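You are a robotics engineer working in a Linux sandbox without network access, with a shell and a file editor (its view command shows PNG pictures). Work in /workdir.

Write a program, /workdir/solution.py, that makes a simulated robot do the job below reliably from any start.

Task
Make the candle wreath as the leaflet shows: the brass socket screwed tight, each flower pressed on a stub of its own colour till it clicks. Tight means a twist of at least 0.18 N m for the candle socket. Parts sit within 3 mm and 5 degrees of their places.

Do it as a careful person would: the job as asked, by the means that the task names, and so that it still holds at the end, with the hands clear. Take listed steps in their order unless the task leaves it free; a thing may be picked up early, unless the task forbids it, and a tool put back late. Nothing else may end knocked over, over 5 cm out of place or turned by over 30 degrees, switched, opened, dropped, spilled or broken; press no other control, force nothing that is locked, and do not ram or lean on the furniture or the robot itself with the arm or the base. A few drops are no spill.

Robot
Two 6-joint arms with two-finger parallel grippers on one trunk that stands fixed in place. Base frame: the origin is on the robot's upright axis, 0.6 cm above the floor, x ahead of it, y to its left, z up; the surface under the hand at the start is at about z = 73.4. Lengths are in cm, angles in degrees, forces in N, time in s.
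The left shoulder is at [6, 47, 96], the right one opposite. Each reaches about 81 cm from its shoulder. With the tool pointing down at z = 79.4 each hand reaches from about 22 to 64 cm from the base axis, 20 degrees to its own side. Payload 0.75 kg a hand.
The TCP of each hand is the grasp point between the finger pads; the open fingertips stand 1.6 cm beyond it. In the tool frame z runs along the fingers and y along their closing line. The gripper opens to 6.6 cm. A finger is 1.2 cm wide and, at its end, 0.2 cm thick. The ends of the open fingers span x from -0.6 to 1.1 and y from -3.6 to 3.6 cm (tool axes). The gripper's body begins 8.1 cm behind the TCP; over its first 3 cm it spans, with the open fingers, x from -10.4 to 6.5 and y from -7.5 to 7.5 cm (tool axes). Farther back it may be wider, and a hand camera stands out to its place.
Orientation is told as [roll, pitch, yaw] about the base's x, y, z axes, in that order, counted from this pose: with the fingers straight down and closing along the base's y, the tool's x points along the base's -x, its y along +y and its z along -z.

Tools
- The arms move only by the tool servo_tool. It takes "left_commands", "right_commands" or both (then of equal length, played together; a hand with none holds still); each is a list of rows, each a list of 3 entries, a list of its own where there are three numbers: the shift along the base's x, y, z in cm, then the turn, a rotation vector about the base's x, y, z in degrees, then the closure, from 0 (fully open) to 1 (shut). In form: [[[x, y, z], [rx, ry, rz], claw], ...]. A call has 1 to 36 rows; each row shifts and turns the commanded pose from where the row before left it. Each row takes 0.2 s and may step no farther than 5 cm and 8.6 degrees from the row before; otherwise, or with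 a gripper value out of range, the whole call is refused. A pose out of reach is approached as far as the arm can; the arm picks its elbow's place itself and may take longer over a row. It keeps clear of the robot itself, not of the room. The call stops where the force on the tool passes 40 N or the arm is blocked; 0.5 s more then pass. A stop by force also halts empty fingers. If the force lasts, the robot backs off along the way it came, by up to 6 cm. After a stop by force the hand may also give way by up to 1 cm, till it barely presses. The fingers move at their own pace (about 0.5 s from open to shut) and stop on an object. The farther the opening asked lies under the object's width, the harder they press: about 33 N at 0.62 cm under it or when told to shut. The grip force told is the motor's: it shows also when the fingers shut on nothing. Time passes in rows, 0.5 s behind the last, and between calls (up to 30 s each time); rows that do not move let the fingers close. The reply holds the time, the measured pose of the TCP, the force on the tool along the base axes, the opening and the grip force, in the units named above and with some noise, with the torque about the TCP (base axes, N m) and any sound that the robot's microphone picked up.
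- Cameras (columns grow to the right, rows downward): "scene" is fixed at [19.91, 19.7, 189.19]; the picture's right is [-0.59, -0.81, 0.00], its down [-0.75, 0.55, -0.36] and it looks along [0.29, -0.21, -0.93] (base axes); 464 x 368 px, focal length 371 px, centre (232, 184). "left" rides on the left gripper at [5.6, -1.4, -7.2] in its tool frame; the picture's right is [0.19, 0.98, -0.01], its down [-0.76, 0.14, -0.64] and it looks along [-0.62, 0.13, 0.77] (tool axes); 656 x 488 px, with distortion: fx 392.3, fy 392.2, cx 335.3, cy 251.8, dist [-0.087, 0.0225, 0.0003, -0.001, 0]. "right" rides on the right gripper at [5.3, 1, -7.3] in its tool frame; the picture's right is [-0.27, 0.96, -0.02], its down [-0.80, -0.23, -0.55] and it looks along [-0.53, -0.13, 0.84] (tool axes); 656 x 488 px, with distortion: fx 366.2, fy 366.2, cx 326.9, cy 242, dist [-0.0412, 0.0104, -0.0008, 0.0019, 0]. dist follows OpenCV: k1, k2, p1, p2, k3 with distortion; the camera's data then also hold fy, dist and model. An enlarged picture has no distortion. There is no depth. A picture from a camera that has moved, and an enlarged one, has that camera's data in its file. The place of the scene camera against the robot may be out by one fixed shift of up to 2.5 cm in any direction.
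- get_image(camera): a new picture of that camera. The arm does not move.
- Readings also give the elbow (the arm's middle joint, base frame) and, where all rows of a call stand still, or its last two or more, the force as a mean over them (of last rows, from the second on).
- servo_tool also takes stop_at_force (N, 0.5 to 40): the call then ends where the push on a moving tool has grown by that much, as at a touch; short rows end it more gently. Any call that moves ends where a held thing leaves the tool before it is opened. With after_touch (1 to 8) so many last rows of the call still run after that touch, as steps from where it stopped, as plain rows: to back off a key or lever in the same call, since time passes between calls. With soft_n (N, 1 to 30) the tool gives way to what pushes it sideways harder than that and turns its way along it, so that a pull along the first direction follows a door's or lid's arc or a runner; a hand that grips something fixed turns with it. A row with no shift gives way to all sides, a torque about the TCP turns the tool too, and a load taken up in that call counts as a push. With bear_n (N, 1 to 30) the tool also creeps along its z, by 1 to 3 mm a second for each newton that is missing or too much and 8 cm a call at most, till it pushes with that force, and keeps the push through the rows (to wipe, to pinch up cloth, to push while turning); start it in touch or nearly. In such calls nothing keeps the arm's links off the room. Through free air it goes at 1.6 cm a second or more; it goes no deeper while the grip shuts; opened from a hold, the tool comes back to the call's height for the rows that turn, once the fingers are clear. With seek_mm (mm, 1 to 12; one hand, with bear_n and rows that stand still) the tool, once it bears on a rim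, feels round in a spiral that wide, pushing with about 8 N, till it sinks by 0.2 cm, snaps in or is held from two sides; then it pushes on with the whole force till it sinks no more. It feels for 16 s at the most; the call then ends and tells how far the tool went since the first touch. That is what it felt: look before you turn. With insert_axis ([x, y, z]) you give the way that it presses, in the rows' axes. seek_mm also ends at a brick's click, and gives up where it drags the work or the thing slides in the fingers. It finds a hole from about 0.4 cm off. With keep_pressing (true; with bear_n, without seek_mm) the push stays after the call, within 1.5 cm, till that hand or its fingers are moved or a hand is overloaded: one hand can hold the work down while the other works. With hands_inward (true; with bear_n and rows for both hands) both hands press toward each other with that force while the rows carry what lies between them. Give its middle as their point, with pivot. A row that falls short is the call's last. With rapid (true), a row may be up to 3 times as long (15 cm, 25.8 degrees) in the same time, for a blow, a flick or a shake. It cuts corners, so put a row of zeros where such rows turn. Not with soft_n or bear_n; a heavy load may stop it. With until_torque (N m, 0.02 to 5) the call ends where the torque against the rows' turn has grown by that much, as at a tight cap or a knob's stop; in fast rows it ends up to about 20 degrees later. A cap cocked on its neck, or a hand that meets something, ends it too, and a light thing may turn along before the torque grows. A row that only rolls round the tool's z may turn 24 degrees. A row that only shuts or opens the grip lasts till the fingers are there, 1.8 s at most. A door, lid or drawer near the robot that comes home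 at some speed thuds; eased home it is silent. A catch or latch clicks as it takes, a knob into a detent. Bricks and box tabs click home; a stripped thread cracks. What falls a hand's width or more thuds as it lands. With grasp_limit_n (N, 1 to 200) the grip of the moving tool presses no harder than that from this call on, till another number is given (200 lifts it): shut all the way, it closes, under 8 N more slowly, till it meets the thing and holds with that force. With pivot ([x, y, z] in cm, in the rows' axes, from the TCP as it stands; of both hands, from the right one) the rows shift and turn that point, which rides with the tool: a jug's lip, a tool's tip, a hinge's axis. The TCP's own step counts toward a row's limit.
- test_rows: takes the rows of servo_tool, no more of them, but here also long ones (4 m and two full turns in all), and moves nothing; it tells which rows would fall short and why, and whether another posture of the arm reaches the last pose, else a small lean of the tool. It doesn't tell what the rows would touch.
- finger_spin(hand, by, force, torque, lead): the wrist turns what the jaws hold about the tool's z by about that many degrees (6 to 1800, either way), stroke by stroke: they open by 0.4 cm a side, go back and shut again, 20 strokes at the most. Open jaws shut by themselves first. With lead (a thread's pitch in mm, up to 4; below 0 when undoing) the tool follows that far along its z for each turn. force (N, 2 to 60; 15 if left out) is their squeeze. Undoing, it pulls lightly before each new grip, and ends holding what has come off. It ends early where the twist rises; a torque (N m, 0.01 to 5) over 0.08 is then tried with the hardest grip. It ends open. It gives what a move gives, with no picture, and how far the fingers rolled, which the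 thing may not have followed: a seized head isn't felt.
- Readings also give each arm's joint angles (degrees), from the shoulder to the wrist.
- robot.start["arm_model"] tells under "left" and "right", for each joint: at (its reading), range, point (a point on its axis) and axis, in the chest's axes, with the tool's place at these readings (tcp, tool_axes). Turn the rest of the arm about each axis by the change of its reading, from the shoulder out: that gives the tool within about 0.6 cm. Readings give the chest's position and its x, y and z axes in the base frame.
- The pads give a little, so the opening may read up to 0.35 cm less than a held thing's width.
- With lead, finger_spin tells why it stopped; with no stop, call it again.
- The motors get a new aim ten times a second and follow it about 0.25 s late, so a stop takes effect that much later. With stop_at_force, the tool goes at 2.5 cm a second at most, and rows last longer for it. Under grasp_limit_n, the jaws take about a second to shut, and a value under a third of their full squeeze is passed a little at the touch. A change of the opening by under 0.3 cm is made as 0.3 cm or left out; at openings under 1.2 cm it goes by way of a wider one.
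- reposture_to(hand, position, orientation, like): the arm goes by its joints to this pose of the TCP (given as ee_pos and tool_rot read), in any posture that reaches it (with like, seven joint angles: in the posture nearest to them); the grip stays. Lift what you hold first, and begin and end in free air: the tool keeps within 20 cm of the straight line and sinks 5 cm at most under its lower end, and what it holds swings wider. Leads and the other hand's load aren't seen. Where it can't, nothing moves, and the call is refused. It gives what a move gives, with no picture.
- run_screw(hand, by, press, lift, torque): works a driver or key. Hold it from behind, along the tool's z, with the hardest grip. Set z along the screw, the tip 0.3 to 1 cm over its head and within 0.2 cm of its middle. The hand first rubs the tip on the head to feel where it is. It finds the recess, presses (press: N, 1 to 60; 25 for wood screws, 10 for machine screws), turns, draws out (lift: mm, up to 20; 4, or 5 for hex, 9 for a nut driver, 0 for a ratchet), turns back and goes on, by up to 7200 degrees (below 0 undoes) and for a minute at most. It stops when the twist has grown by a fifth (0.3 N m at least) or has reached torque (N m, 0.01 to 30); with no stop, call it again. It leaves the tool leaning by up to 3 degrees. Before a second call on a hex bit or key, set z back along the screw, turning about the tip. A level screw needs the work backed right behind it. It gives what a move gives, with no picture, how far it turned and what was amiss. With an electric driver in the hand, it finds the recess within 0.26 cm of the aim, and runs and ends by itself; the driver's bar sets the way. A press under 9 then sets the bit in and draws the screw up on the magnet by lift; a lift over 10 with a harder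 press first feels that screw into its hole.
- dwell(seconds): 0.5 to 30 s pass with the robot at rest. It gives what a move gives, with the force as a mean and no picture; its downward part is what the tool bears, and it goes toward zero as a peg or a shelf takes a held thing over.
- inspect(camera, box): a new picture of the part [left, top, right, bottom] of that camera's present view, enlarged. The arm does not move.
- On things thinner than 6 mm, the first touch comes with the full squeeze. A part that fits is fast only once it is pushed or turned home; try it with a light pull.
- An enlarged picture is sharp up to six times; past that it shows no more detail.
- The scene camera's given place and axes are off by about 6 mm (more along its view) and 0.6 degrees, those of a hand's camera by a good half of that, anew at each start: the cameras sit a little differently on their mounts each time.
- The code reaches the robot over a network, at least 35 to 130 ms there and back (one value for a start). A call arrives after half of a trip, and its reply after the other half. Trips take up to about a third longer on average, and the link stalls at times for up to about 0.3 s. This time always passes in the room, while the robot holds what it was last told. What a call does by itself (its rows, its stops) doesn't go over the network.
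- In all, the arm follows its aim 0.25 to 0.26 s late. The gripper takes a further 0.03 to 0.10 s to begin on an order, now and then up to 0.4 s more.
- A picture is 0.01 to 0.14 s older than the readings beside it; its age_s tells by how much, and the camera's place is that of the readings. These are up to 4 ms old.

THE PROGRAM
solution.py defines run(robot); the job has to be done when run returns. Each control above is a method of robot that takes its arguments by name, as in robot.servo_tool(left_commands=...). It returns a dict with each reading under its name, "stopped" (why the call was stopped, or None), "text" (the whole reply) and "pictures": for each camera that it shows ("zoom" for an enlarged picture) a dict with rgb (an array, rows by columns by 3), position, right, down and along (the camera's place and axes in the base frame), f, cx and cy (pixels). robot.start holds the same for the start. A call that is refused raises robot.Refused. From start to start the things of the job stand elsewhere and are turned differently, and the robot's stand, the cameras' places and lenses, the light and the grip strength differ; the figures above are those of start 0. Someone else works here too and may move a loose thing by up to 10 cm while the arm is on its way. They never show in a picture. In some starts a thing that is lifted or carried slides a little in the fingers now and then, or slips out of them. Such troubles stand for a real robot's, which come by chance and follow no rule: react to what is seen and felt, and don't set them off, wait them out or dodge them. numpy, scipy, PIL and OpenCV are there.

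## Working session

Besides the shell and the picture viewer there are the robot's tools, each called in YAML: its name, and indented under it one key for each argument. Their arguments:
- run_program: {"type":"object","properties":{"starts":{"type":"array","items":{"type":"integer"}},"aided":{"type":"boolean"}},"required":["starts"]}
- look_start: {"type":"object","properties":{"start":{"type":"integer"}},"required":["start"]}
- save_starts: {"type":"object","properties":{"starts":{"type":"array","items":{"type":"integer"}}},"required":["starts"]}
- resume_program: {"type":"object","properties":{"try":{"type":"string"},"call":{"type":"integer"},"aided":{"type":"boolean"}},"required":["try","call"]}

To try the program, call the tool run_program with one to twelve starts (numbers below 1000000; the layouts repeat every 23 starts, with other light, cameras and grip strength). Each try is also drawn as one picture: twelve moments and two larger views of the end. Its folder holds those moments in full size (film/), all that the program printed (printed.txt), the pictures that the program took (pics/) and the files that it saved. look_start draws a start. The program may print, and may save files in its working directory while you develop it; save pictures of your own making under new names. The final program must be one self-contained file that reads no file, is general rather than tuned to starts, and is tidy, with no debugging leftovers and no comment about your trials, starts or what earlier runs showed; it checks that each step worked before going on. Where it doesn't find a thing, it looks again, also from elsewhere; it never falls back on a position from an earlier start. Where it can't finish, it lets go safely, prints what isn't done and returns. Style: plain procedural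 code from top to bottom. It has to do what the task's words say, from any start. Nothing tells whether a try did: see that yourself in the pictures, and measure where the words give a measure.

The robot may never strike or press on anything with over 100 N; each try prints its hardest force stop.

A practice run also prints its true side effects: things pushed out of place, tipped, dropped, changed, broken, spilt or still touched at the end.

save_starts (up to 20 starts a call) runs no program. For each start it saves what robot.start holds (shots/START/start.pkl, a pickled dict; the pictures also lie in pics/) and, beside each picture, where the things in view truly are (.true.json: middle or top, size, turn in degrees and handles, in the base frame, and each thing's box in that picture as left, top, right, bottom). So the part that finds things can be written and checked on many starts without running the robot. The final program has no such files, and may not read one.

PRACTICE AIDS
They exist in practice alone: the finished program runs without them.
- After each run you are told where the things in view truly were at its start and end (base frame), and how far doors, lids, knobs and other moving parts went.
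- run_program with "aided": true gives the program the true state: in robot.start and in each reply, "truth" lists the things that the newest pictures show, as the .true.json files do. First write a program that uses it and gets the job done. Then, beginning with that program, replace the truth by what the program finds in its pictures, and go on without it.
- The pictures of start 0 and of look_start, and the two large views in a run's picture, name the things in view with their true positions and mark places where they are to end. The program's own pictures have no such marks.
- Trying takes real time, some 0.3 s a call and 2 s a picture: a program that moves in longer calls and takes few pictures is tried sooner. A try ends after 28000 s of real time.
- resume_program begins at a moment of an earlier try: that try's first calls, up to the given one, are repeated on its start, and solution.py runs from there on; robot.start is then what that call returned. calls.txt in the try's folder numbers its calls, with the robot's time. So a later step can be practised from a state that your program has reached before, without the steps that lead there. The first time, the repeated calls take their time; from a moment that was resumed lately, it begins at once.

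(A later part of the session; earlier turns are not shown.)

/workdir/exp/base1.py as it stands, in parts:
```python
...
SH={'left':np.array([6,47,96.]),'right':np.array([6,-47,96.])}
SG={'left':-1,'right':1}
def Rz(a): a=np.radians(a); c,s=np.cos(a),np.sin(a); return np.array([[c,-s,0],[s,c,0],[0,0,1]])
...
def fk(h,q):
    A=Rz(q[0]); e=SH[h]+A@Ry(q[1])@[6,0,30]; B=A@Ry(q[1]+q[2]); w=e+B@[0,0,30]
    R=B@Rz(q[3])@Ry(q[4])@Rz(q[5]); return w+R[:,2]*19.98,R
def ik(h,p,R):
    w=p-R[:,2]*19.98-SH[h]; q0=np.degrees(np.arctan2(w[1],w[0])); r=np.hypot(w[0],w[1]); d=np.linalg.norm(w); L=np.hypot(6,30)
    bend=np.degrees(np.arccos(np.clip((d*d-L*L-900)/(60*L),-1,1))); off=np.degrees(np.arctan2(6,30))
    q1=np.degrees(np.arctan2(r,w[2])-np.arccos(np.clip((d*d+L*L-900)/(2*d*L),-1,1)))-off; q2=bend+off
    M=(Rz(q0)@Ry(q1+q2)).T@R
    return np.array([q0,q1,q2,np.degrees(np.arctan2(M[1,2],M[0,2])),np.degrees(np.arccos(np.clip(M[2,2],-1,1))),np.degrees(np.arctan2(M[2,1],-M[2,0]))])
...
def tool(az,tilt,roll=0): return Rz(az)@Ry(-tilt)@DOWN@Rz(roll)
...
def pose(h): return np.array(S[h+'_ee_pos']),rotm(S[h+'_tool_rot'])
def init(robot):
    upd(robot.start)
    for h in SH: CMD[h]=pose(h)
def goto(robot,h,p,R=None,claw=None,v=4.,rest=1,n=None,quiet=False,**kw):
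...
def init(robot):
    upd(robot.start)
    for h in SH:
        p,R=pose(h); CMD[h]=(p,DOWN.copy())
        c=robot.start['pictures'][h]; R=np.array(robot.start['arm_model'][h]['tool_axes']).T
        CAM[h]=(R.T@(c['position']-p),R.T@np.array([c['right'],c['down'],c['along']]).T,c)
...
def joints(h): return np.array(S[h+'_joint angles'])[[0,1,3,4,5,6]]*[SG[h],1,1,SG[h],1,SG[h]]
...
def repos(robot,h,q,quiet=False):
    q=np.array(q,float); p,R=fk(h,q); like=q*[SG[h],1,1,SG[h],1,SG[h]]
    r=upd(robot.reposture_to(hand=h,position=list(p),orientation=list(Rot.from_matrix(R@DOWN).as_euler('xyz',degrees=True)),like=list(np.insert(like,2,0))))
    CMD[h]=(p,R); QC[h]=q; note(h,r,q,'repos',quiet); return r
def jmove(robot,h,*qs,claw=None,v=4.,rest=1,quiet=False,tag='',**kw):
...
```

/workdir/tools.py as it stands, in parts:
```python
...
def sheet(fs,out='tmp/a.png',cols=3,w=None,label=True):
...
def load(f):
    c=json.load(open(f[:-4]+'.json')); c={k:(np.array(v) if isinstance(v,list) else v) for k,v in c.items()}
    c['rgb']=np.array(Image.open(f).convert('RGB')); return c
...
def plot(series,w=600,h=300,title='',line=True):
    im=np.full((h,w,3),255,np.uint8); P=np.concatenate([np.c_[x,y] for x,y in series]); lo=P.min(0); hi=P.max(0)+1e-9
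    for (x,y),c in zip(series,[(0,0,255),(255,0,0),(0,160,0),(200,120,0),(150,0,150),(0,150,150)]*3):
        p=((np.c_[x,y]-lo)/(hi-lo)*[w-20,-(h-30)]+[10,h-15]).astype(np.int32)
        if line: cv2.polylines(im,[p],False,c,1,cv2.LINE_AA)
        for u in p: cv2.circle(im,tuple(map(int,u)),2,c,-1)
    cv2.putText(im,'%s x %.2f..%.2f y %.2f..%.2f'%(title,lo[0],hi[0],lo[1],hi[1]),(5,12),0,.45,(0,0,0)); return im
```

View /workdir/tmp/a.png

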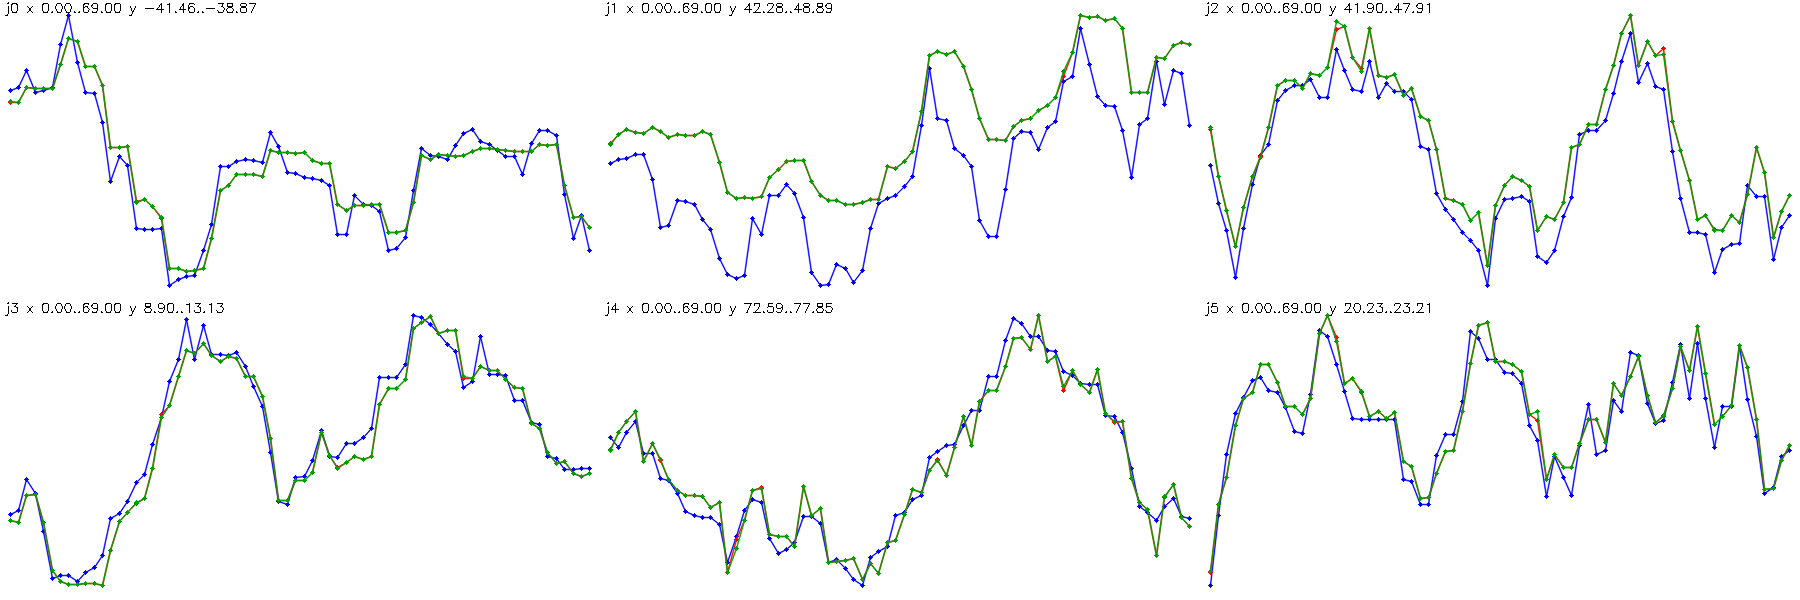

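```bash
cd /workdir && python3 - <<'EOF'
import pickle,sys
from tools import *
sys.path[:0]=['exp']; import base1 as A
np.set_printoptions(precision=2,suppress=True,linewidth=200)
O=pickle.load(open(f'runs/011_start1/fr.pkl','rb'));O2=pickle.load(open(f'runs/011_start24/fr.pkl','rb'))
for h in ('left','right'):
    q,a,b=[np.array([o[k] for o in O if o[0]==h]) for k in (1,2,3)]
    a2=np.array([o[2] for o in O2 if o[0]==h]); print('between starts',(a-a2).std(0))
    e=(a-q); dq=np.diff(q,axis=0)
    for j in range(6):
        Xm=np.c_[dq,e[:-1],np.ones(69)]; c=np.linalg.lstsq(Xm,e[1:,j],rcond=None)[0]; print(h,j,c,e[1:,j].std().round(3),(Xm@c-e[1:,j]).std().round(3))
for i in range(1,30): print(dq[i-1],a[i]-b[i-1],e[i],A.fk(h,a[i])[0]-A.fk(h,q[i])[0])
EOF
```

```text
between starts [0.1  0.22 0.4  0.15 0.31 0.18]
left 0 [-0.38  0.01  0.   -0.01  0.01 -0.02  0.59  0.   -0.02 -0.06 -0.01  0.04  0.01] 0.16 0.063
left 1 [-0.16 -0.68 -0.08  0.06  0.04 -0.05 -0.1   0.7  -0.11  0.12 -0.07  0.32  0.44] 0.761 0.203
left 2 [ 0.08  0.15 -0.22 -0.18 -0.12 -0.09 -0.07  0.04  0.18 -0.14 -0.07  0.4   0.3 ] 0.306 0.237
left 3 [ 0.07 -0.01 -0.   -0.37 -0.03  0.03 -0.03 -0.04  0.05  0.24  0.01  0.19 -0.06] 0.193 0.113
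left 4 [-0.04 -0.14 -0.08  0.24 -0.05  0.08  0.05 -0.02  0.18  0.06  0.23 -0.26 -0.03] 0.278 0.233
left 5 [ 0.06  0.01 -0.01  0.05 -0.08 -0.31  0.04  0.01  0.01 -0.19 -0.09  0.11  0.04] 0.167 0.11
between starts [0.11 0.13 0.2  0.16 0.24 0.2 ]
right 0 [-0.36 -0.01 -0.03  0.02 -0.02  0.05  0.46  0.01 -0.04 -0.11 -0.02 -0.    0.03] 0.168 0.077
right 1 [ 0.06 -0.59 -0.07 -0.02  0.04 -0.02 -0.03  0.67 -0.17 -0.18 -0.09  0.07  0.44] 0.58 0.174
right 2 [-0.05  0.04 -0.26 -0.06  0.09 -0.06 -0.06  0.05  0.39 -0.17 -0.08 -0.03  0.26] 0.275 0.149
right 3 [ 0.11 -0.03  0.06 -0.28  0.    0.01 -0.03  0.03  0.02  0.13  0.01 -0.02  0.02] 0.183 0.133
right 4 [ 0.05 -0.08 -0.08  0.01 -0.31  0.04 -0.02 -0.07 -0.07  0.07  0.29  0.18  0.1 ] 0.215 0.143
right 5 [-0.03  0.02 -0.06 -0.04  0.03 -0.27  0.07 -0.02 -0.12 -0.22 -0.07  0.23  0.07] 0.195 0.147
[ 0.12 -0.    0.09 -0.04  0.09 -0.01] [0. 0. 0. 0. 0. 0.] [ 0.02  1.35  0.54  0.12 -0.05 -0.31] [-0.3  -0.18 -1.41]
[ 0.   -0.89  0.09 -0.09  0.27 -0.8 ] [ 0.02 -0.43 -0.02 -0.01  0.18 -0.4 ] [ 0.04  1.81  0.44  0.2  -0.14  0.08] [-0.27 -0.1  -1.73]
[ 0.18 -0.65  0.02 -0.01 -0.76 -0.54] [-0.03 -0.62  0.04 -0.09 -0.28 -0.34] [-0.18  1.84  0.46  0.13  0.34  0.28] [-0.26 -0.37 -1.8 ]
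[ 0.19  0.69  0.15 -0.59 -0.13 -0.02] [ 0.16 -0.    0.05 -0.36 -0.34 -0.31] [-0.21  1.15  0.32  0.38  0.13 -0.13] [-0.18 -0.23 -1.16]
[-0.58  0.41 -1.28 -0.49  0.01 -0.04] [-0.14 -0.02 -0.69 -0.86 -0.09  0.01] [ 0.23  0.73  0.91  0.02  0.04 -0.08] [-0.5  -0.16 -1.12]
[-0.37  0.   -0.08 -0.54  0.3  -0.21] [-0.41  0.05 -0.16 -0.31  0.19  0.01] [ 0.19  0.77  0.82  0.25 -0.08  0.14] [-0.46 -0.08 -1.11]
[-0.59 -1.18 -1.5  -0.73  0.36 -0.07] [-0.53 -0.14 -1.39 -0.97  0.31  0.01] [ 0.24  1.8   0.93  0.01 -0.13  0.23] [-0.46 -0.09 -2.06]
[-0.12  0.54 -0.01  0.07  0.73 -0.35] [-0.38 -0.01 -0.21  0.22  0.71 -0.73] [-0.01  1.24  0.74  0.16 -0.14 -0.16] [-0.29 -0.17 -1.47]
[-0.03  0.61 -0.42  0.26  0.04 -0.08] [-0.01  0.02 -0.01  0.   -0.01 -0.01] [ 0.02  0.65  1.14 -0.09 -0.19 -0.08] [-0.39 -0.32 -1.19]
[-0.14  1.27  0.1  -0.04  0.78  0.65] [-0.03  0.8  -0.38  0.07  0.67  0.79] [ 0.12  0.18  0.67  0.02 -0.3   0.05] [-0.25 -0.05 -0.51]
[-0.23 -0.3   0.01 -0.11 -0.6   0.07] [-0.09  0.01  0.03 -0.01  0.06 -0.  ] [ 0.26  0.49  0.69  0.12  0.36 -0.02] [-0.52 -0.1  -0.83]
[-0.13 -0.5   0.2  -0.04 -0.01  0.26] [-0.25 -0.04  0.04 -0.13 -0.37  0.29] [0.14 0.94 0.54 0.03 0.   0.01] [-0.3  -0.07 -1.1 ]
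[-0.3   0.45  0.32 -0.17 -0.37  0.04] [-0.21  0.08 -0.14 -0.12 -0.03  0.15] [0.23 0.58 0.08 0.08 0.35 0.12] [-0.25  0.06 -0.56]
[-0.05  0.    0.58 -0.32  0.8   0.29] [-0.17 -0.05  0.6  -0.09  0.35 -0.01] [ 0.11  0.52  0.1   0.31 -0.1  -0.18] [-0.14  0.13 -0.5 ]
[-0.08  1.08 -0.18 -0.05  0.63 -0.  ] [-0.03  0.87  0.15 -0.31  0.64  0.36] [ 0.15  0.31  0.43  0.05 -0.1   0.19] [-0.24 -0.   -0.49]
[ 0.34  0.32  0.47  0.08 -0.77 -0.12] [ 0.08  0.22  0.23 -0.02 -0.58 -0.1 ] [-0.18  0.21  0.18  0.08  0.09  0.08] [-0.04 -0.19 -0.28]
[ 0.41  1.36  1.02  0.16 -0.55 -0.43] [ 0.46  1.29  1.07 -0.03 -0.51 -0.26] [-0.13  0.14  0.23 -0.12  0.13  0.25] [-0.05 -0.23 -0.23]
[ 0.39 -0.64 -0.56  0.05  0.01 -0.  ] [ 0.38  0.03 -0.04  0.12 -0.09 -0.06] [-0.14  0.81  0.75 -0.06  0.03  0.19] [-0.29 -0.41 -1.06]
[-0.13  0.96 -0.65  0.   -0.19 -0.03] [-0.03  0.54 -0.82  0.04  0.17 -0.08] [-0.04  0.39  0.57 -0.02  0.39  0.14] [-0.34 -0.34 -0.64]
[-0.05  0.08 -0.84  0.74 -0.04 -0.26] [-0.03  0.09 -0.83  0.69 -0.07 -0.43] [-0.03  0.4   0.57 -0.07  0.36 -0.04] [-0.33 -0.33 -0.66]
[-0.54 -0.7  -0.76 -0.8  -0.04 -0.29] [-0.32  0.03 -0.59 -0.66 -0.05 -0.1 ] [0.2  1.14 0.74 0.08 0.36 0.15] [-0.56 -0.21 -1.39]
[ 0.38  1.37  1.28 -0.52 -0.15 -0.47] [-0.01  0.34  0.84 -0.17 -0.53 -0.65] [-0.19  0.11  0.29  0.43 -0.03 -0.03] [-0.12 -0.14 -0.27]
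[-0.07 -0.35  0.06  0.06 -0.63 -0.69] [ 0.    0.14 -0.08 -0.23 -0.25 -0.75] [-0.12  0.6   0.15  0.14  0.35 -0.08] [-0.17 -0.22 -0.61]
[ 0.37 -0.55  0.07  0.5  -0.17  0.63] [ 0.23 -0.04  0.1   0.41 -0.24  0.29] [-0.26  1.1   0.19  0.05  0.28 -0.42] [-0.11 -0.36 -1.04]
[ 0.26  0.01  0.38  0.7  -0.03  0.02] [ 0.35  0.02  0.35  0.79 -0.3   0.33] [-0.15  1.12  0.16  0.15 -0.01 -0.19] [-0.1  -0.19 -1.03]
[ 0.    0.22  0.58  0.   -0.72  0.33] [ 0.05  0.04  0.6  -0.08 -0.62  0.2 ] [-0.11  0.94  0.18  0.07  0.1  -0.32] [-0.14 -0.2  -0.89]
[ 0.38 -0.   -0.   -0.21 -0.26  0.29] [ 0.35  0.01 -0.02  0.07 -0.02  0.33] [-0.13  0.95  0.16  0.35  0.34 -0.29] [-0.23 -0.21 -0.92]
[ 0.29 -0.   -1.24 -0.3  -0.03  0.1 ] [ 0.3  -0.02 -0.83 -0.45 -0.34  0.41] [-0.12  0.94  0.57  0.21  0.03  0.03] [-0.29 -0.29 -1.12]
[ 0.44 -0.03 -0.02 -0.58 -0.3   0.76] [ 0.4  -0.01 -0.   -0.52 -0.41  0.75] [-0.16  0.96  0.59  0.27 -0.08  0.02] [-0.26 -0.29 -1.15]
```

```bash
cd /workdir && cat > exp/e12.py <<'EOF'
def run(robot):
    init(robot); out=[]
    for h in SH: repos(robot,h,[85*SG[h],-25,115,0,90,0],quiet=True)
    for h,q0 in (('left',[-40,40,55,10,70,20]),):
        q=np.array(q0,float); repos(robot,h,q,quiet=True)
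        for j,st,n in ((0,.04,20),(1,.06,20),(2,.06,20),(3,.06,20),(4,.06,20),(slice(0,6),.06,25)):
          for d in (1,-1):
            if j==1 and d<0: q=q.copy(); q[1]-=1.1
            for i in range(n):
              q=q.copy(); q[j]+=d*st
              jmove(robot,h,q,rest=0,quiet=True); out.append((h,q,ik(h,*pose(h)),joints(h)))
    pickle.dump(out,open('fr.pkl','wb'))
EOF
cat exp/base1.py exp/e12.py > solution.py
```

```text
(no output)
```

run_program:
  starts: [1]

```text
start 1: the program ran to its end; ended at 205 s after 253 calls; force stops 0; side effects: none; picture: runs/012_start1/film.png
truly, at the start (base frame, cm): leafy arc middle [77.5, 39.7, 76.8], turned 103.0 degrees; leafy arc middle [74.2, 22.3, 76.8], turned -48.0 degrees; leafy arc middle [69.0, -11.7, 76.8], turned -46.0 degrees; leafy arc middle [70.7, -34.2, 76.8], turned 9.0 degrees; brass drip ring middle [36.4, 25.5, 75.3], turned -32.0 degrees; battery candle middle [44.9, 0.9, 78.6], turned -93.0 degrees; clear chimney middle [47.2, -33.5, 80.9], turned 58.0 degrees; purple bow middle [60.1, 50.3, 76.4], turned -80.0 degrees; pink silk flower middle [51.8, 44.1, 77.3], turned 20.0 degrees; yellow silk flower middle [59.5, 26.9, 77.3], turned 175.0 degrees; pink silk flower middle [47.7, 22.4, 76.2], turned 173.0 degrees; yellow silk flower middle [48.2, -8.7, 77.3], turned -46.0 degrees; pink silk flower middle [52.9, -21.0, 77.3], turned 162.0 degrees; yellow silk flower middle [57.5, -38.7, 76.2], turned 171.0 degrees; pink silk flower middle [72.8, 52.2, 76.2], turned -10.0 degrees; yellow silk flower middle [44.9, -28.1, 77.3], turned 56.0 degrees
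truly, at the end (base frame, cm): leafy arc middle [77.5, 39.7, 76.8], turned 103.0 degrees; leafy arc middle [74.2, 22.3, 76.8], turned -48.0 degrees; leafy arc middle [69.0, -11.7, 76.8], turned -46.0 degrees; leafy arc middle [70.7, -34.2, 76.8], turned 9.0 degrees; brass drip ring middle [36.4, 25.5, 75.3], turned -32.0 degrees; battery candle middle [44.9, 0.9, 78.6], turned -93.0 degrees; clear chimney middle [47.2, -33.5, 80.9], turned 58.0 degrees; purple bow middle [60.1, 50.3, 76.4], turned -80.0 degrees; pink silk flower middle [51.8, 44.1, 77.3], turned 20.0 degrees; yellow silk flower middle [59.5, 26.9, 77.3], turned 175.0 degrees; pink silk flower middle [47.7, 22.4, 76.2], turned 173.0 degrees; yellow silk flower middle [48.2, -8.7, 77.3], turned -46.0 degrees; pink silk flower middle [52.9, -21.0, 77.3], turned 162.0 degrees; yellow silk flower middle [57.5, -38.7, 76.2], turned 171.0 degrees; pink silk flower middle [72.8, 52.2, 76.2], turned -10.0 degrees; yellow silk flower middle [44.9, -28.1, 77.3], turned 56.0 degrees
```

```bash
cd /workdir && python3 - <<'EOF'
import pickle
from tools import *
O=pickle.load(open(f'runs/012_start1/fr.pkl','rb'))
q,a,b=[np.array([o[k] for o in O]) for k in (1,2,3)]
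sheet([plot([(np.arange(len(q)),x[:,j]) for x in (q,a)],w=950,h=380,title='j%d'%j) for j in range(6)],cols=2,label=False)
EOF
```

```text
(no output)
```

View /workdir/tmp/a.png

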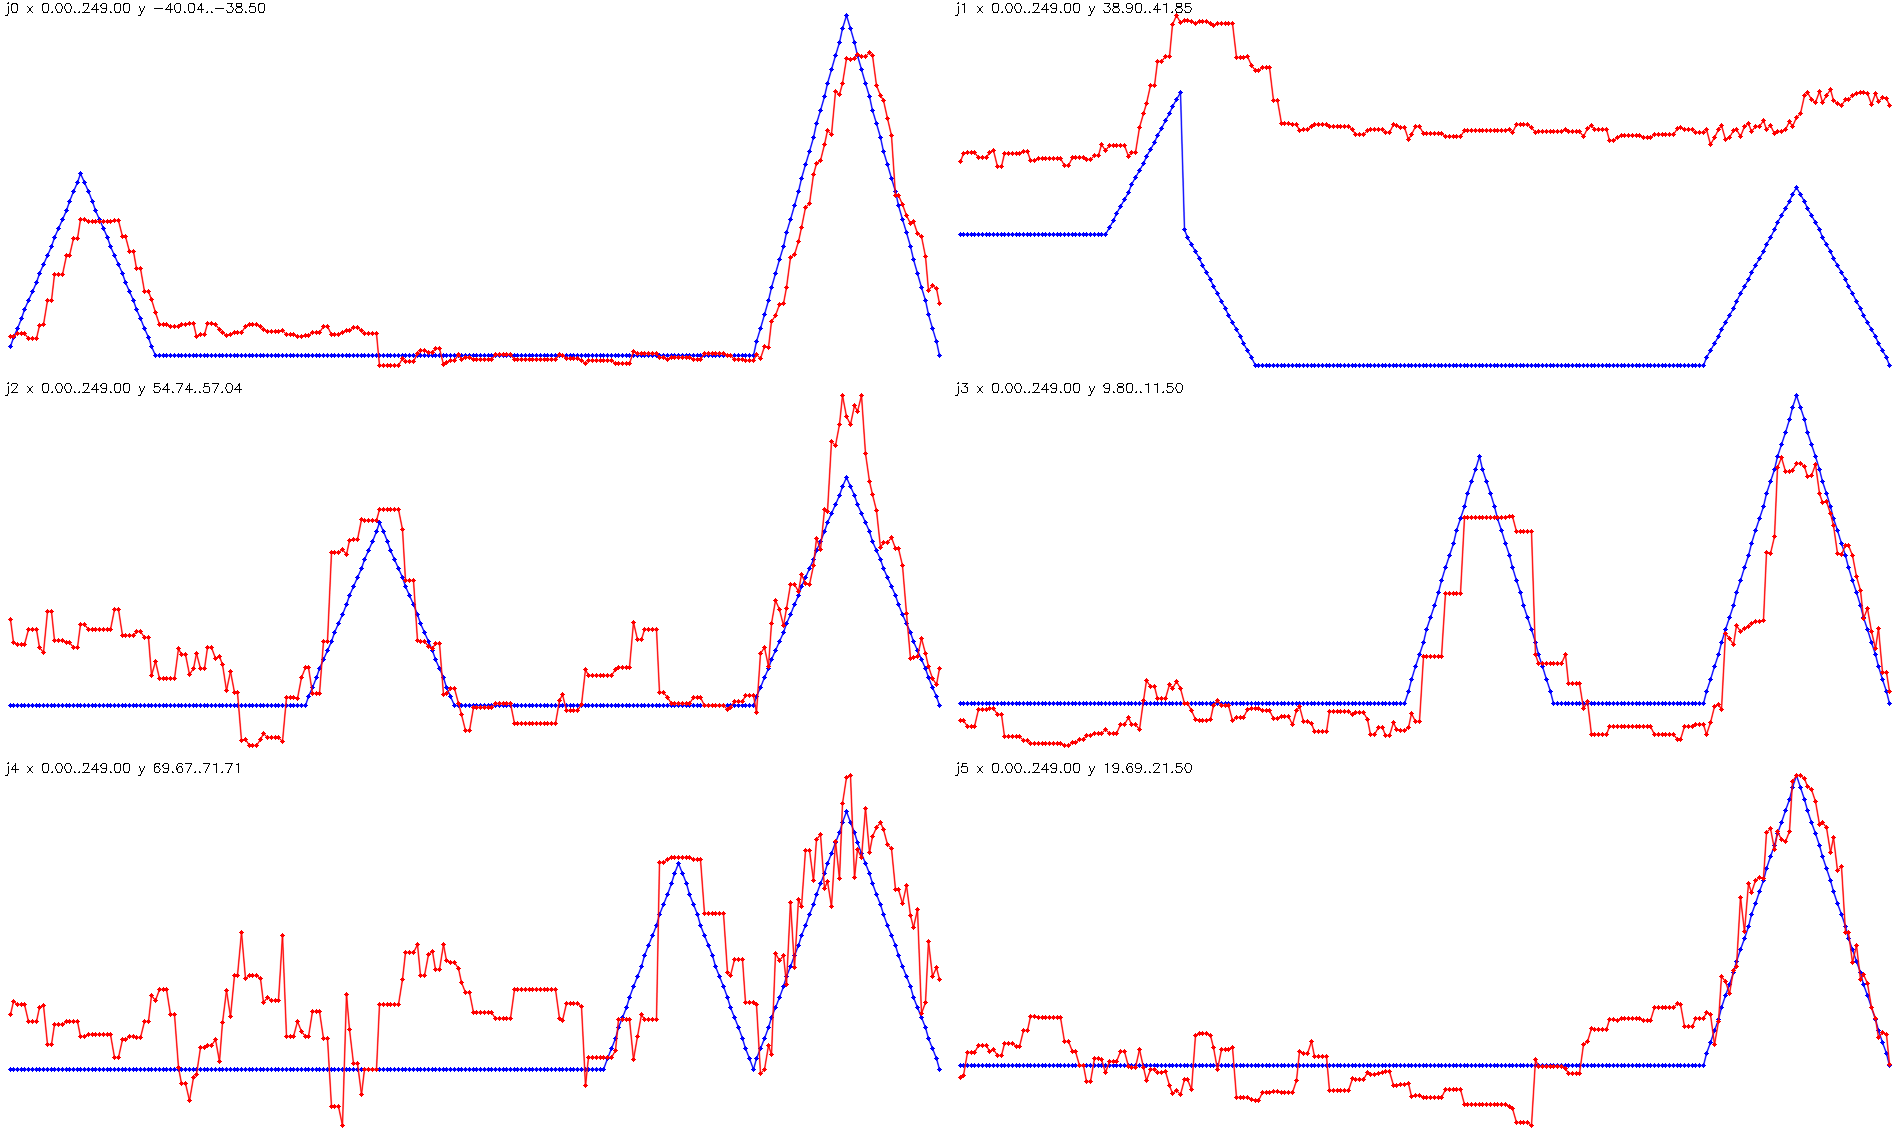

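```bash
cd /workdir && cat > exp/e13.py <<'EOF'
def run(robot):
    init(robot); out=[]
    for h in SH: repos(robot,h,[85*SG[h],-25,115,0,90,0],quiet=True)
    h='left'
    for rad,tilt in ((56,0),(62,25)):
      R=tool(-40,tilt); p0=SH[h]+Rz(-40)@[rad,0,-4]
      repos(robot,h,ik(h,p0,R),quiet=True)
      for st,n,rows in ((.1,25,1),(.3,14,1),(.3,14,4),(.6,8,2),(.6,8,8)):
        p=p0.copy(); goto(robot,h,p,R,quiet=True,v=1)
        for i in range(n):
            p=p-[0,0,st]; goto(robot,h,p,R,n=rows,rest=0,quiet=True); out.append((Rz(40)@(pose(h)[0]-p),joints(h)-ik(h,p,R),ik(h,*pose(h))-ik(h,p,R)))
    pickle.dump(out,open('fr.pkl','wb'))
EOF
cat exp/base1.py exp/e13.py > solution.py
```

```text
(no output)
```

run_program:
  starts: [1]

```text
start 1: the program ran to its end; ended at 174 s after 152 calls; force stops 0; side effects: none; picture: runs/013_start1/film.png
truly, at the start (base frame, cm): leafy arc middle [77.5, 39.7, 76.8], turned 103.0 degrees; leafy arc middle [74.2, 22.3, 76.8], turned -48.0 degrees; leafy arc middle [69.0, -11.7, 76.8], turned -46.0 degrees; leafy arc middle [70.7, -34.2, 76.8], turned 9.0 degrees; brass drip ring middle [36.4, 25.5, 75.3], turned -32.0 degrees; battery candle middle [44.9, 0.9, 78.6], turned -93.0 degrees; clear chimney middle [47.2, -33.5, 80.9], turned 58.0 degrees; purple bow middle [60.1, 50.3, 76.4], turned -80.0 degrees; pink silk flower middle [51.8, 44.1, 77.3], turned 20.0 degrees; yellow silk flower middle [59.5, 26.9, 77.3], turned 175.0 degrees; pink silk flower middle [47.7, 22.4, 76.2], turned 173.0 degrees; yellow silk flower middle [48.2, -8.7, 77.3], turned -46.0 degrees; pink silk flower middle [52.9, -21.0, 77.3], turned 162.0 degrees; yellow silk flower middle [57.5, -38.7, 76.2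], turned 171.0 degrees; pink silk flower middle [72.8, 52.2, 76.2], turned -10.0 degrees; yellow silk flower middle [44.9, -28.1, 77.3], turned 56.0 degrees
truly, at the end (base frame, cm): leafy arc middle [77.5, 39.7, 76.8], turned 103.0 degrees; leafy arc middle [74.2, 22.3, 76.8], turned -48.0 degrees; leafy arc middle [69.0, -11.7, 76.8], turned -46.0 degrees; leafy arc middle [70.7, -34.2, 76.8], turned 9.0 degrees; brass drip ring middle [36.4, 25.5, 75.3], turned -32.0 degrees; battery candle middle [44.9, 0.9, 78.6], turned -93.0 degrees; clear chimney middle [47.2, -33.5, 80.9], turned 58.0 degrees; purple bow middle [60.1, 50.3, 76.4], turned -80.0 degrees; pink silk flower middle [51.8, 44.1, 77.3], turned 20.0 degrees; yellow silk flower middle [59.5, 26.9, 77.3], turned 175.0 degrees; pink silk flower middle [47.7, 22.4, 76.2], turned 173.0 degrees; yellow silk flower middle [48.2, -8.7, 77.3], turned -46.0 degrees; pink silk flower middle [52.9, -21.0, 77.3], turned 162.0 degrees; yellow silk flower middle [57.5, -38.7, 76.2], turned 171.0 degrees; pink silk flower middle [72.8, 52.2, 76.2], turned -10.0 degrees; yellow silk flower middle [44.9, -28.1, 77.3], turned 56.0 degrees
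```

```bash
cd /workdir && python3 - <<'EOF'
import pickle
from tools import *
O=pickle.load(open(f'runs/013_start1/fr.pkl','rb'))
e,a,b=[np.array([o[k] for o in O]) for k in (0,1,2)]
n=np.arange(len(e))
sheet([plot([(n,e[:,j])],w=630,h=330,title='rtz'[j]) for j in range(3)]+[plot([(n,x[:,j]) for x in (a,b)],w=630,h=330,title='j%d'%j) for j in range(6)],cols=3,label=False)
EOF
```

```text
(no output)
```

View /workdir/tmp/a.png

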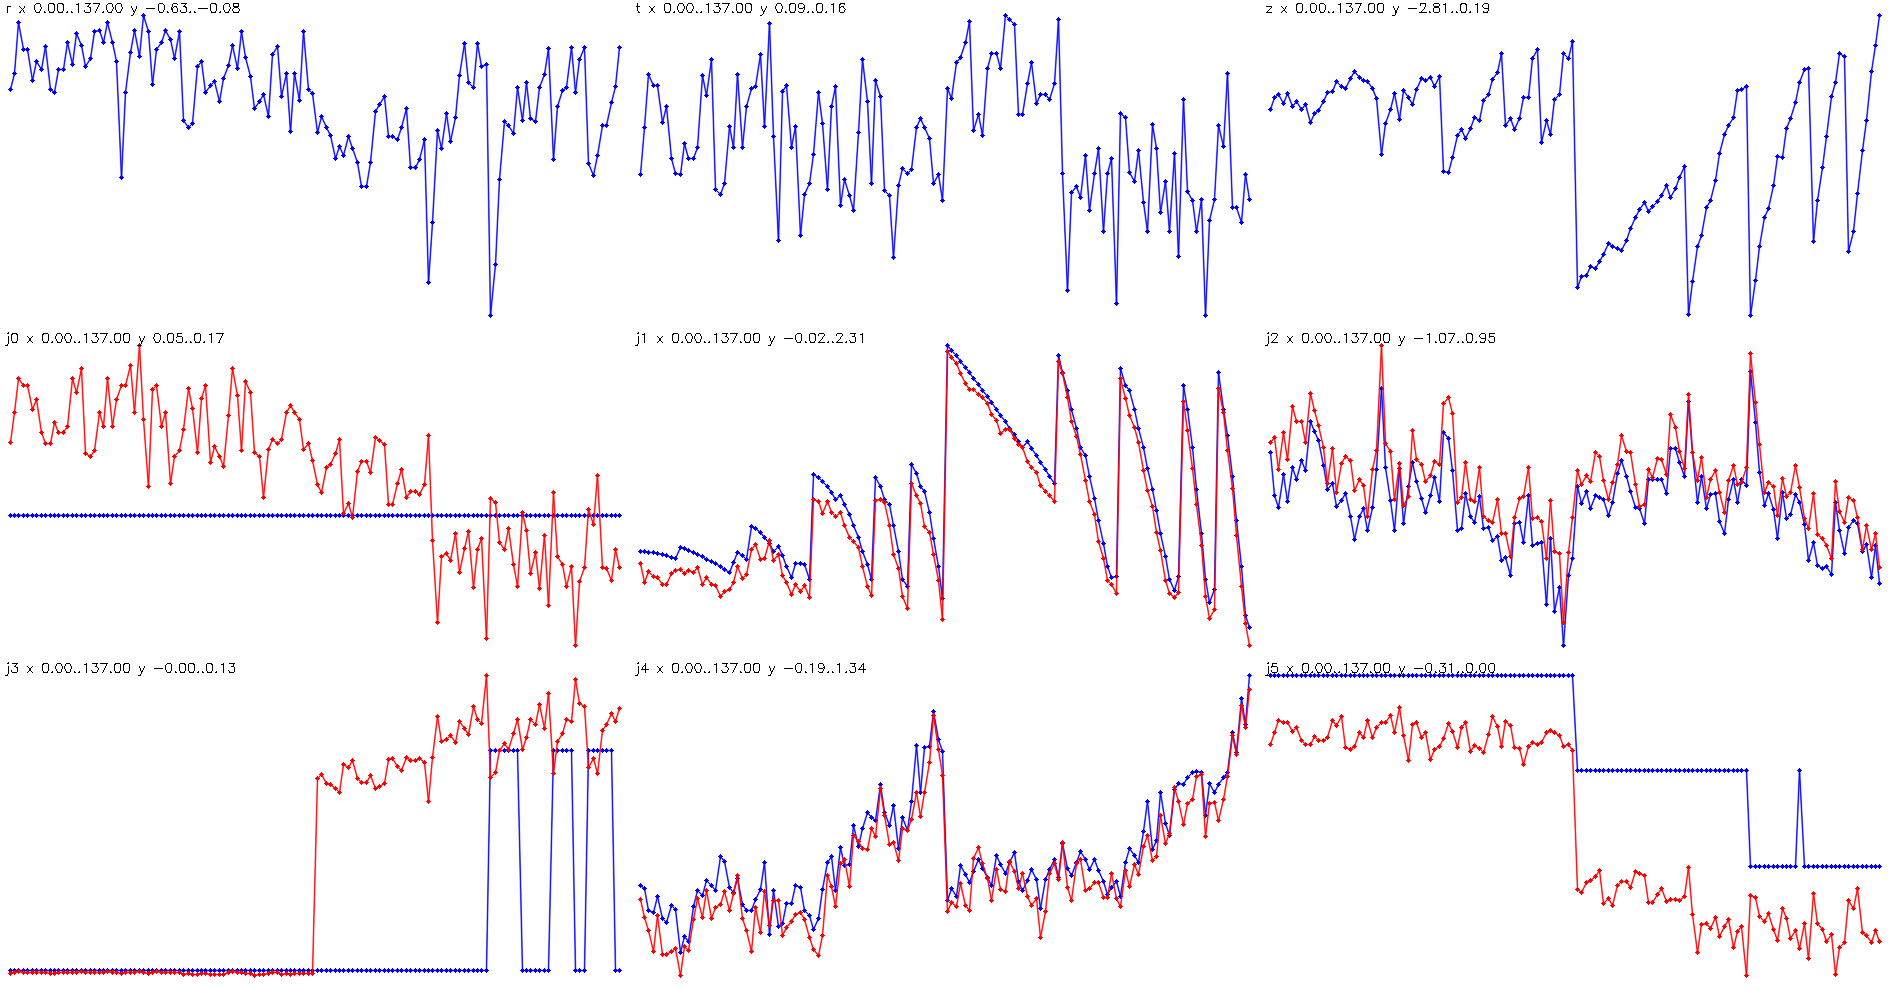

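```bash
cd /workdir
python3 - <<'EOF'
import pickle
Lg=pickle.load(open('/workdir/runs/010_start8/log.pkl','rb'))
r=Lg[5]['r']; print(list(r.keys())); print(r['text'])
st=pickle.load(open('/workdir/runs/010_start8/start.pkl','rb')); print(list(st.keys())); print({k:v for k,v in st['pictures']['left'].items() if k!='rgb'})
EOF
cat runs/007_start1/pics/003_zoom.json; cat runs/007_start1/pics/002_left.json; grep -h "reach\|stop" runs/00[4-8]*/printed.txt | cut -c1-400 | tail -5; python3 tools.py 4 480 runs/006_start1/pics/*zoom.png
```

```text
['stopped', 'text', 't', 'left_ee_pos', 'left_tool_rot', 'left_contact_force', 'left_mean force', 'left_moment', 'left_gripper_width', 'left_finger_force', 'left_joint angles', 'left_elbow', 'right_ee_pos', 'right_tool_rot', 'right_contact_force', 'right_mean force', 'right_moment', 'right_gripper_width', 'right_finger_force', 'right_joint angles', 'right_elbow', "left joints allow a turn about the tool's z of", 'chest position', 'chest axes', 'truth']
t: 11.8
left_ee_pos: [42.1, 12.26, 102.65]
left_tool_rot: [0.8, -4.4, -47.8]
left_contact_force: [-0.7, 1.3, -4.1]
left_mean force: [-0.44, 0.11, -3.42]
left_moment: [-0.16, -0.07, -0.01]
left_gripper_width: 6.6
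left_finger_force: 0.1
left_joint angles: [44.1, 26.3, 0.0, 59.2, -0.5, 90.1, -3.7]
left_elbow: [19.41, 34.02, 120.31]
right_ee_pos: [8.07, -24.12, 105.43]
right_tool_rot: [0.0, 0.7, 84.6]
right_contact_force: [0.9, 5.9, 2.6]
right_mean force: [0.79, 5.18, 2.15]
right_moment: [0.13, -0.05, -0.03]
right_gripper_width: 6.6
right_finger_force: 0.1
right_joint angles: [84.8, -24.1, 0.0, 114.9, 0.0, 89.9, 0.1]
right_elbow: [5.41, -53.81, 125.79]
left joints allow a turn about the tool's z of: [170.0, -170.0]
chest position: [-0.0, -0.02, 96.0]
chest axes: [[1.0, 0.0, 0.0], [0.0, 1.0, 0.0], [0.0, 0.0, 1.0]]
['stopped', 'text', 't', 'left_ee_pos', 'left_tool_rot', 'left_contact_force', 'left_moment', 'left_gripper_width', 'left_finger_force', 'left_joint angles', 'left_elbow', 'right_ee_pos', 'right_tool_rot', 'right_contact_force', 'right_moment', 'right_gripper_width', 'right_finger_force', 'right_joint angles', 'right_elbow', 'chest position', 'chest axes', 'truth', 'pictures', 'arm_model']
{'position': array([ 26.5 ,  13.42, 109.38]), 'right': array([-2.927e-01,  9.562e-01,  7.000e-04]), 'down': array([0.7437, 0.2272, 0.6287]), 'along': array([ 0.601 ,  0.1846, -0.7776]), 'f': 419.5, 'cx': 346.5, 'cy': 232.0, 'fy': 419.8, 'dist': array([-0.049 ,  0.0201, -0.0011,  0.0006,  0.    ]), 'model': 'radial', 'age_s': 0.046}
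{"position": [48.71, 16.83, 100.47], "right": [0.3701, 0.9238, -0.0981], "down": [0.6347, -0.1743, 0.7529], "along": [0.6785, -0.3409, -0.6508], "f": 2122.7, "cx": 423.8, "cy": 910.2, "age_s": 0.081}{"position": [48.71, 16.83, 100.47], "right": [0.3701, 0.9238, -0.098], "down": [0.6347, -0.1744, 0.7529], "along": [0.6785, -0.3408, -0.6508], "f": 385.1, "cx": 337.1, "cy": 246.1, "fy": 385.0, "dist": [-0.0767, 0.0289, 0.0018, -0.0003, 0], "model": "radial", "age_s": 0.09}left cmd [31.84 29.99 85.19] -> [37.55, 42.77, 76.83] [-3.5, -51.7, -14.4] F [-4.0, 1.6, 2.9] [-0.32, 0.07, -0.21] w 6.59 stopped in row 7 (left hand): the force on the tool passed its limit at 50 N (the readings are from after the stop); the commanded pose is now the measured one
left cmd [55.  22.  79.5] -> [62.16, 35.67, 77.81] [1.7, -45.4, -9.3] F [2.2, -0.1, -0.2] [-0.02, 0.02, 0.0] w 0.0 stopped in row 5 (left hand): the force on the tool passed its limit at 43 N (the readings are from after the stop); the commanded pose is now the measured one
left cmd [55. 22. 72.] -> [65.61, 34.97, 77.76] [1.0, -54.8, -8.4] F [2.9, -0.8, 1.4] [0.0, 0.13, 0.03] w 0.0 stopped in row 5 (left hand): the force on the tool passed its limit at 40 N (the readings are from after the stop); the commanded pose is now the measured one
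press l 32.8 [54.53, 21.9, 77.68] [0.1, -11.5, -25.0] e [ 0.1 -2.8 -0.1  0.2  1.5  0. ] F [-1.7, 1.8, -0.5] [-0.06, -0.15, 0.0] w 0.0 ['stopped in row 5 (left hand): the force on the tool passed its limit at 40 N (the readings are from after the stop); the commanded pose is now the measured one']
press l 37.2 [55.08, 21.61, 77.68] [0.1, -13.1, -24.9] e [ 0.1 -5.  -0.   0.4  2.  -0.2] F [-3.7, 2.1, 0.7] [-0.11, -0.12, -0.01] w 0.0 ['stopped in row 2 (left hand): the force on the tool passed its limit at 40 N (the readings are from after the stop); the commanded pose is now the measured one']
```

View /workdir/tmp/a.png

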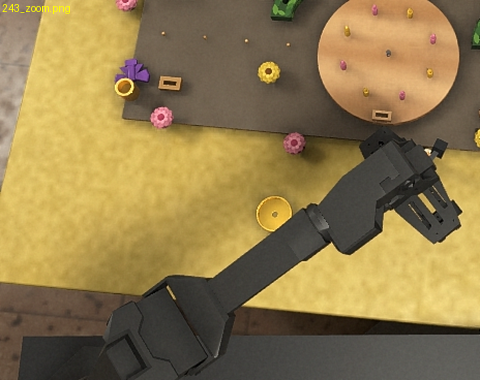

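```bash
cd /workdir && ls runs/00[4568]_start1/pics/*.png | grep -v 000_; python3 tools.py 3 620 runs/007_start1/pics/02[267]_zoom.png runs/007_start1/pics/060_zoom.png $(ls runs/006_start1/pics/*.png | grep -v "000_\|zoom" | head -5)
```

```text
runs/004_start1/pics/081_left.png
runs/004_start1/pics/082_scene.png
runs/004_start1/pics/083_zoom.png
runs/006_start1/pics/227_right.png
runs/006_start1/pics/229_right.png
runs/006_start1/pics/231_right.png
runs/006_start1/pics/233_right.png
runs/006_start1/pics/235_right.png
runs/006_start1/pics/237_right.png
runs/006_start1/pics/239_right.png
runs/006_start1/pics/240_left.png
runs/006_start1/pics/242_right.png
runs/006_start1/pics/243_zoom.png
runs/008_start1/pics/001_zoom.png
runs/008_start1/pics/046_zoom.png
```

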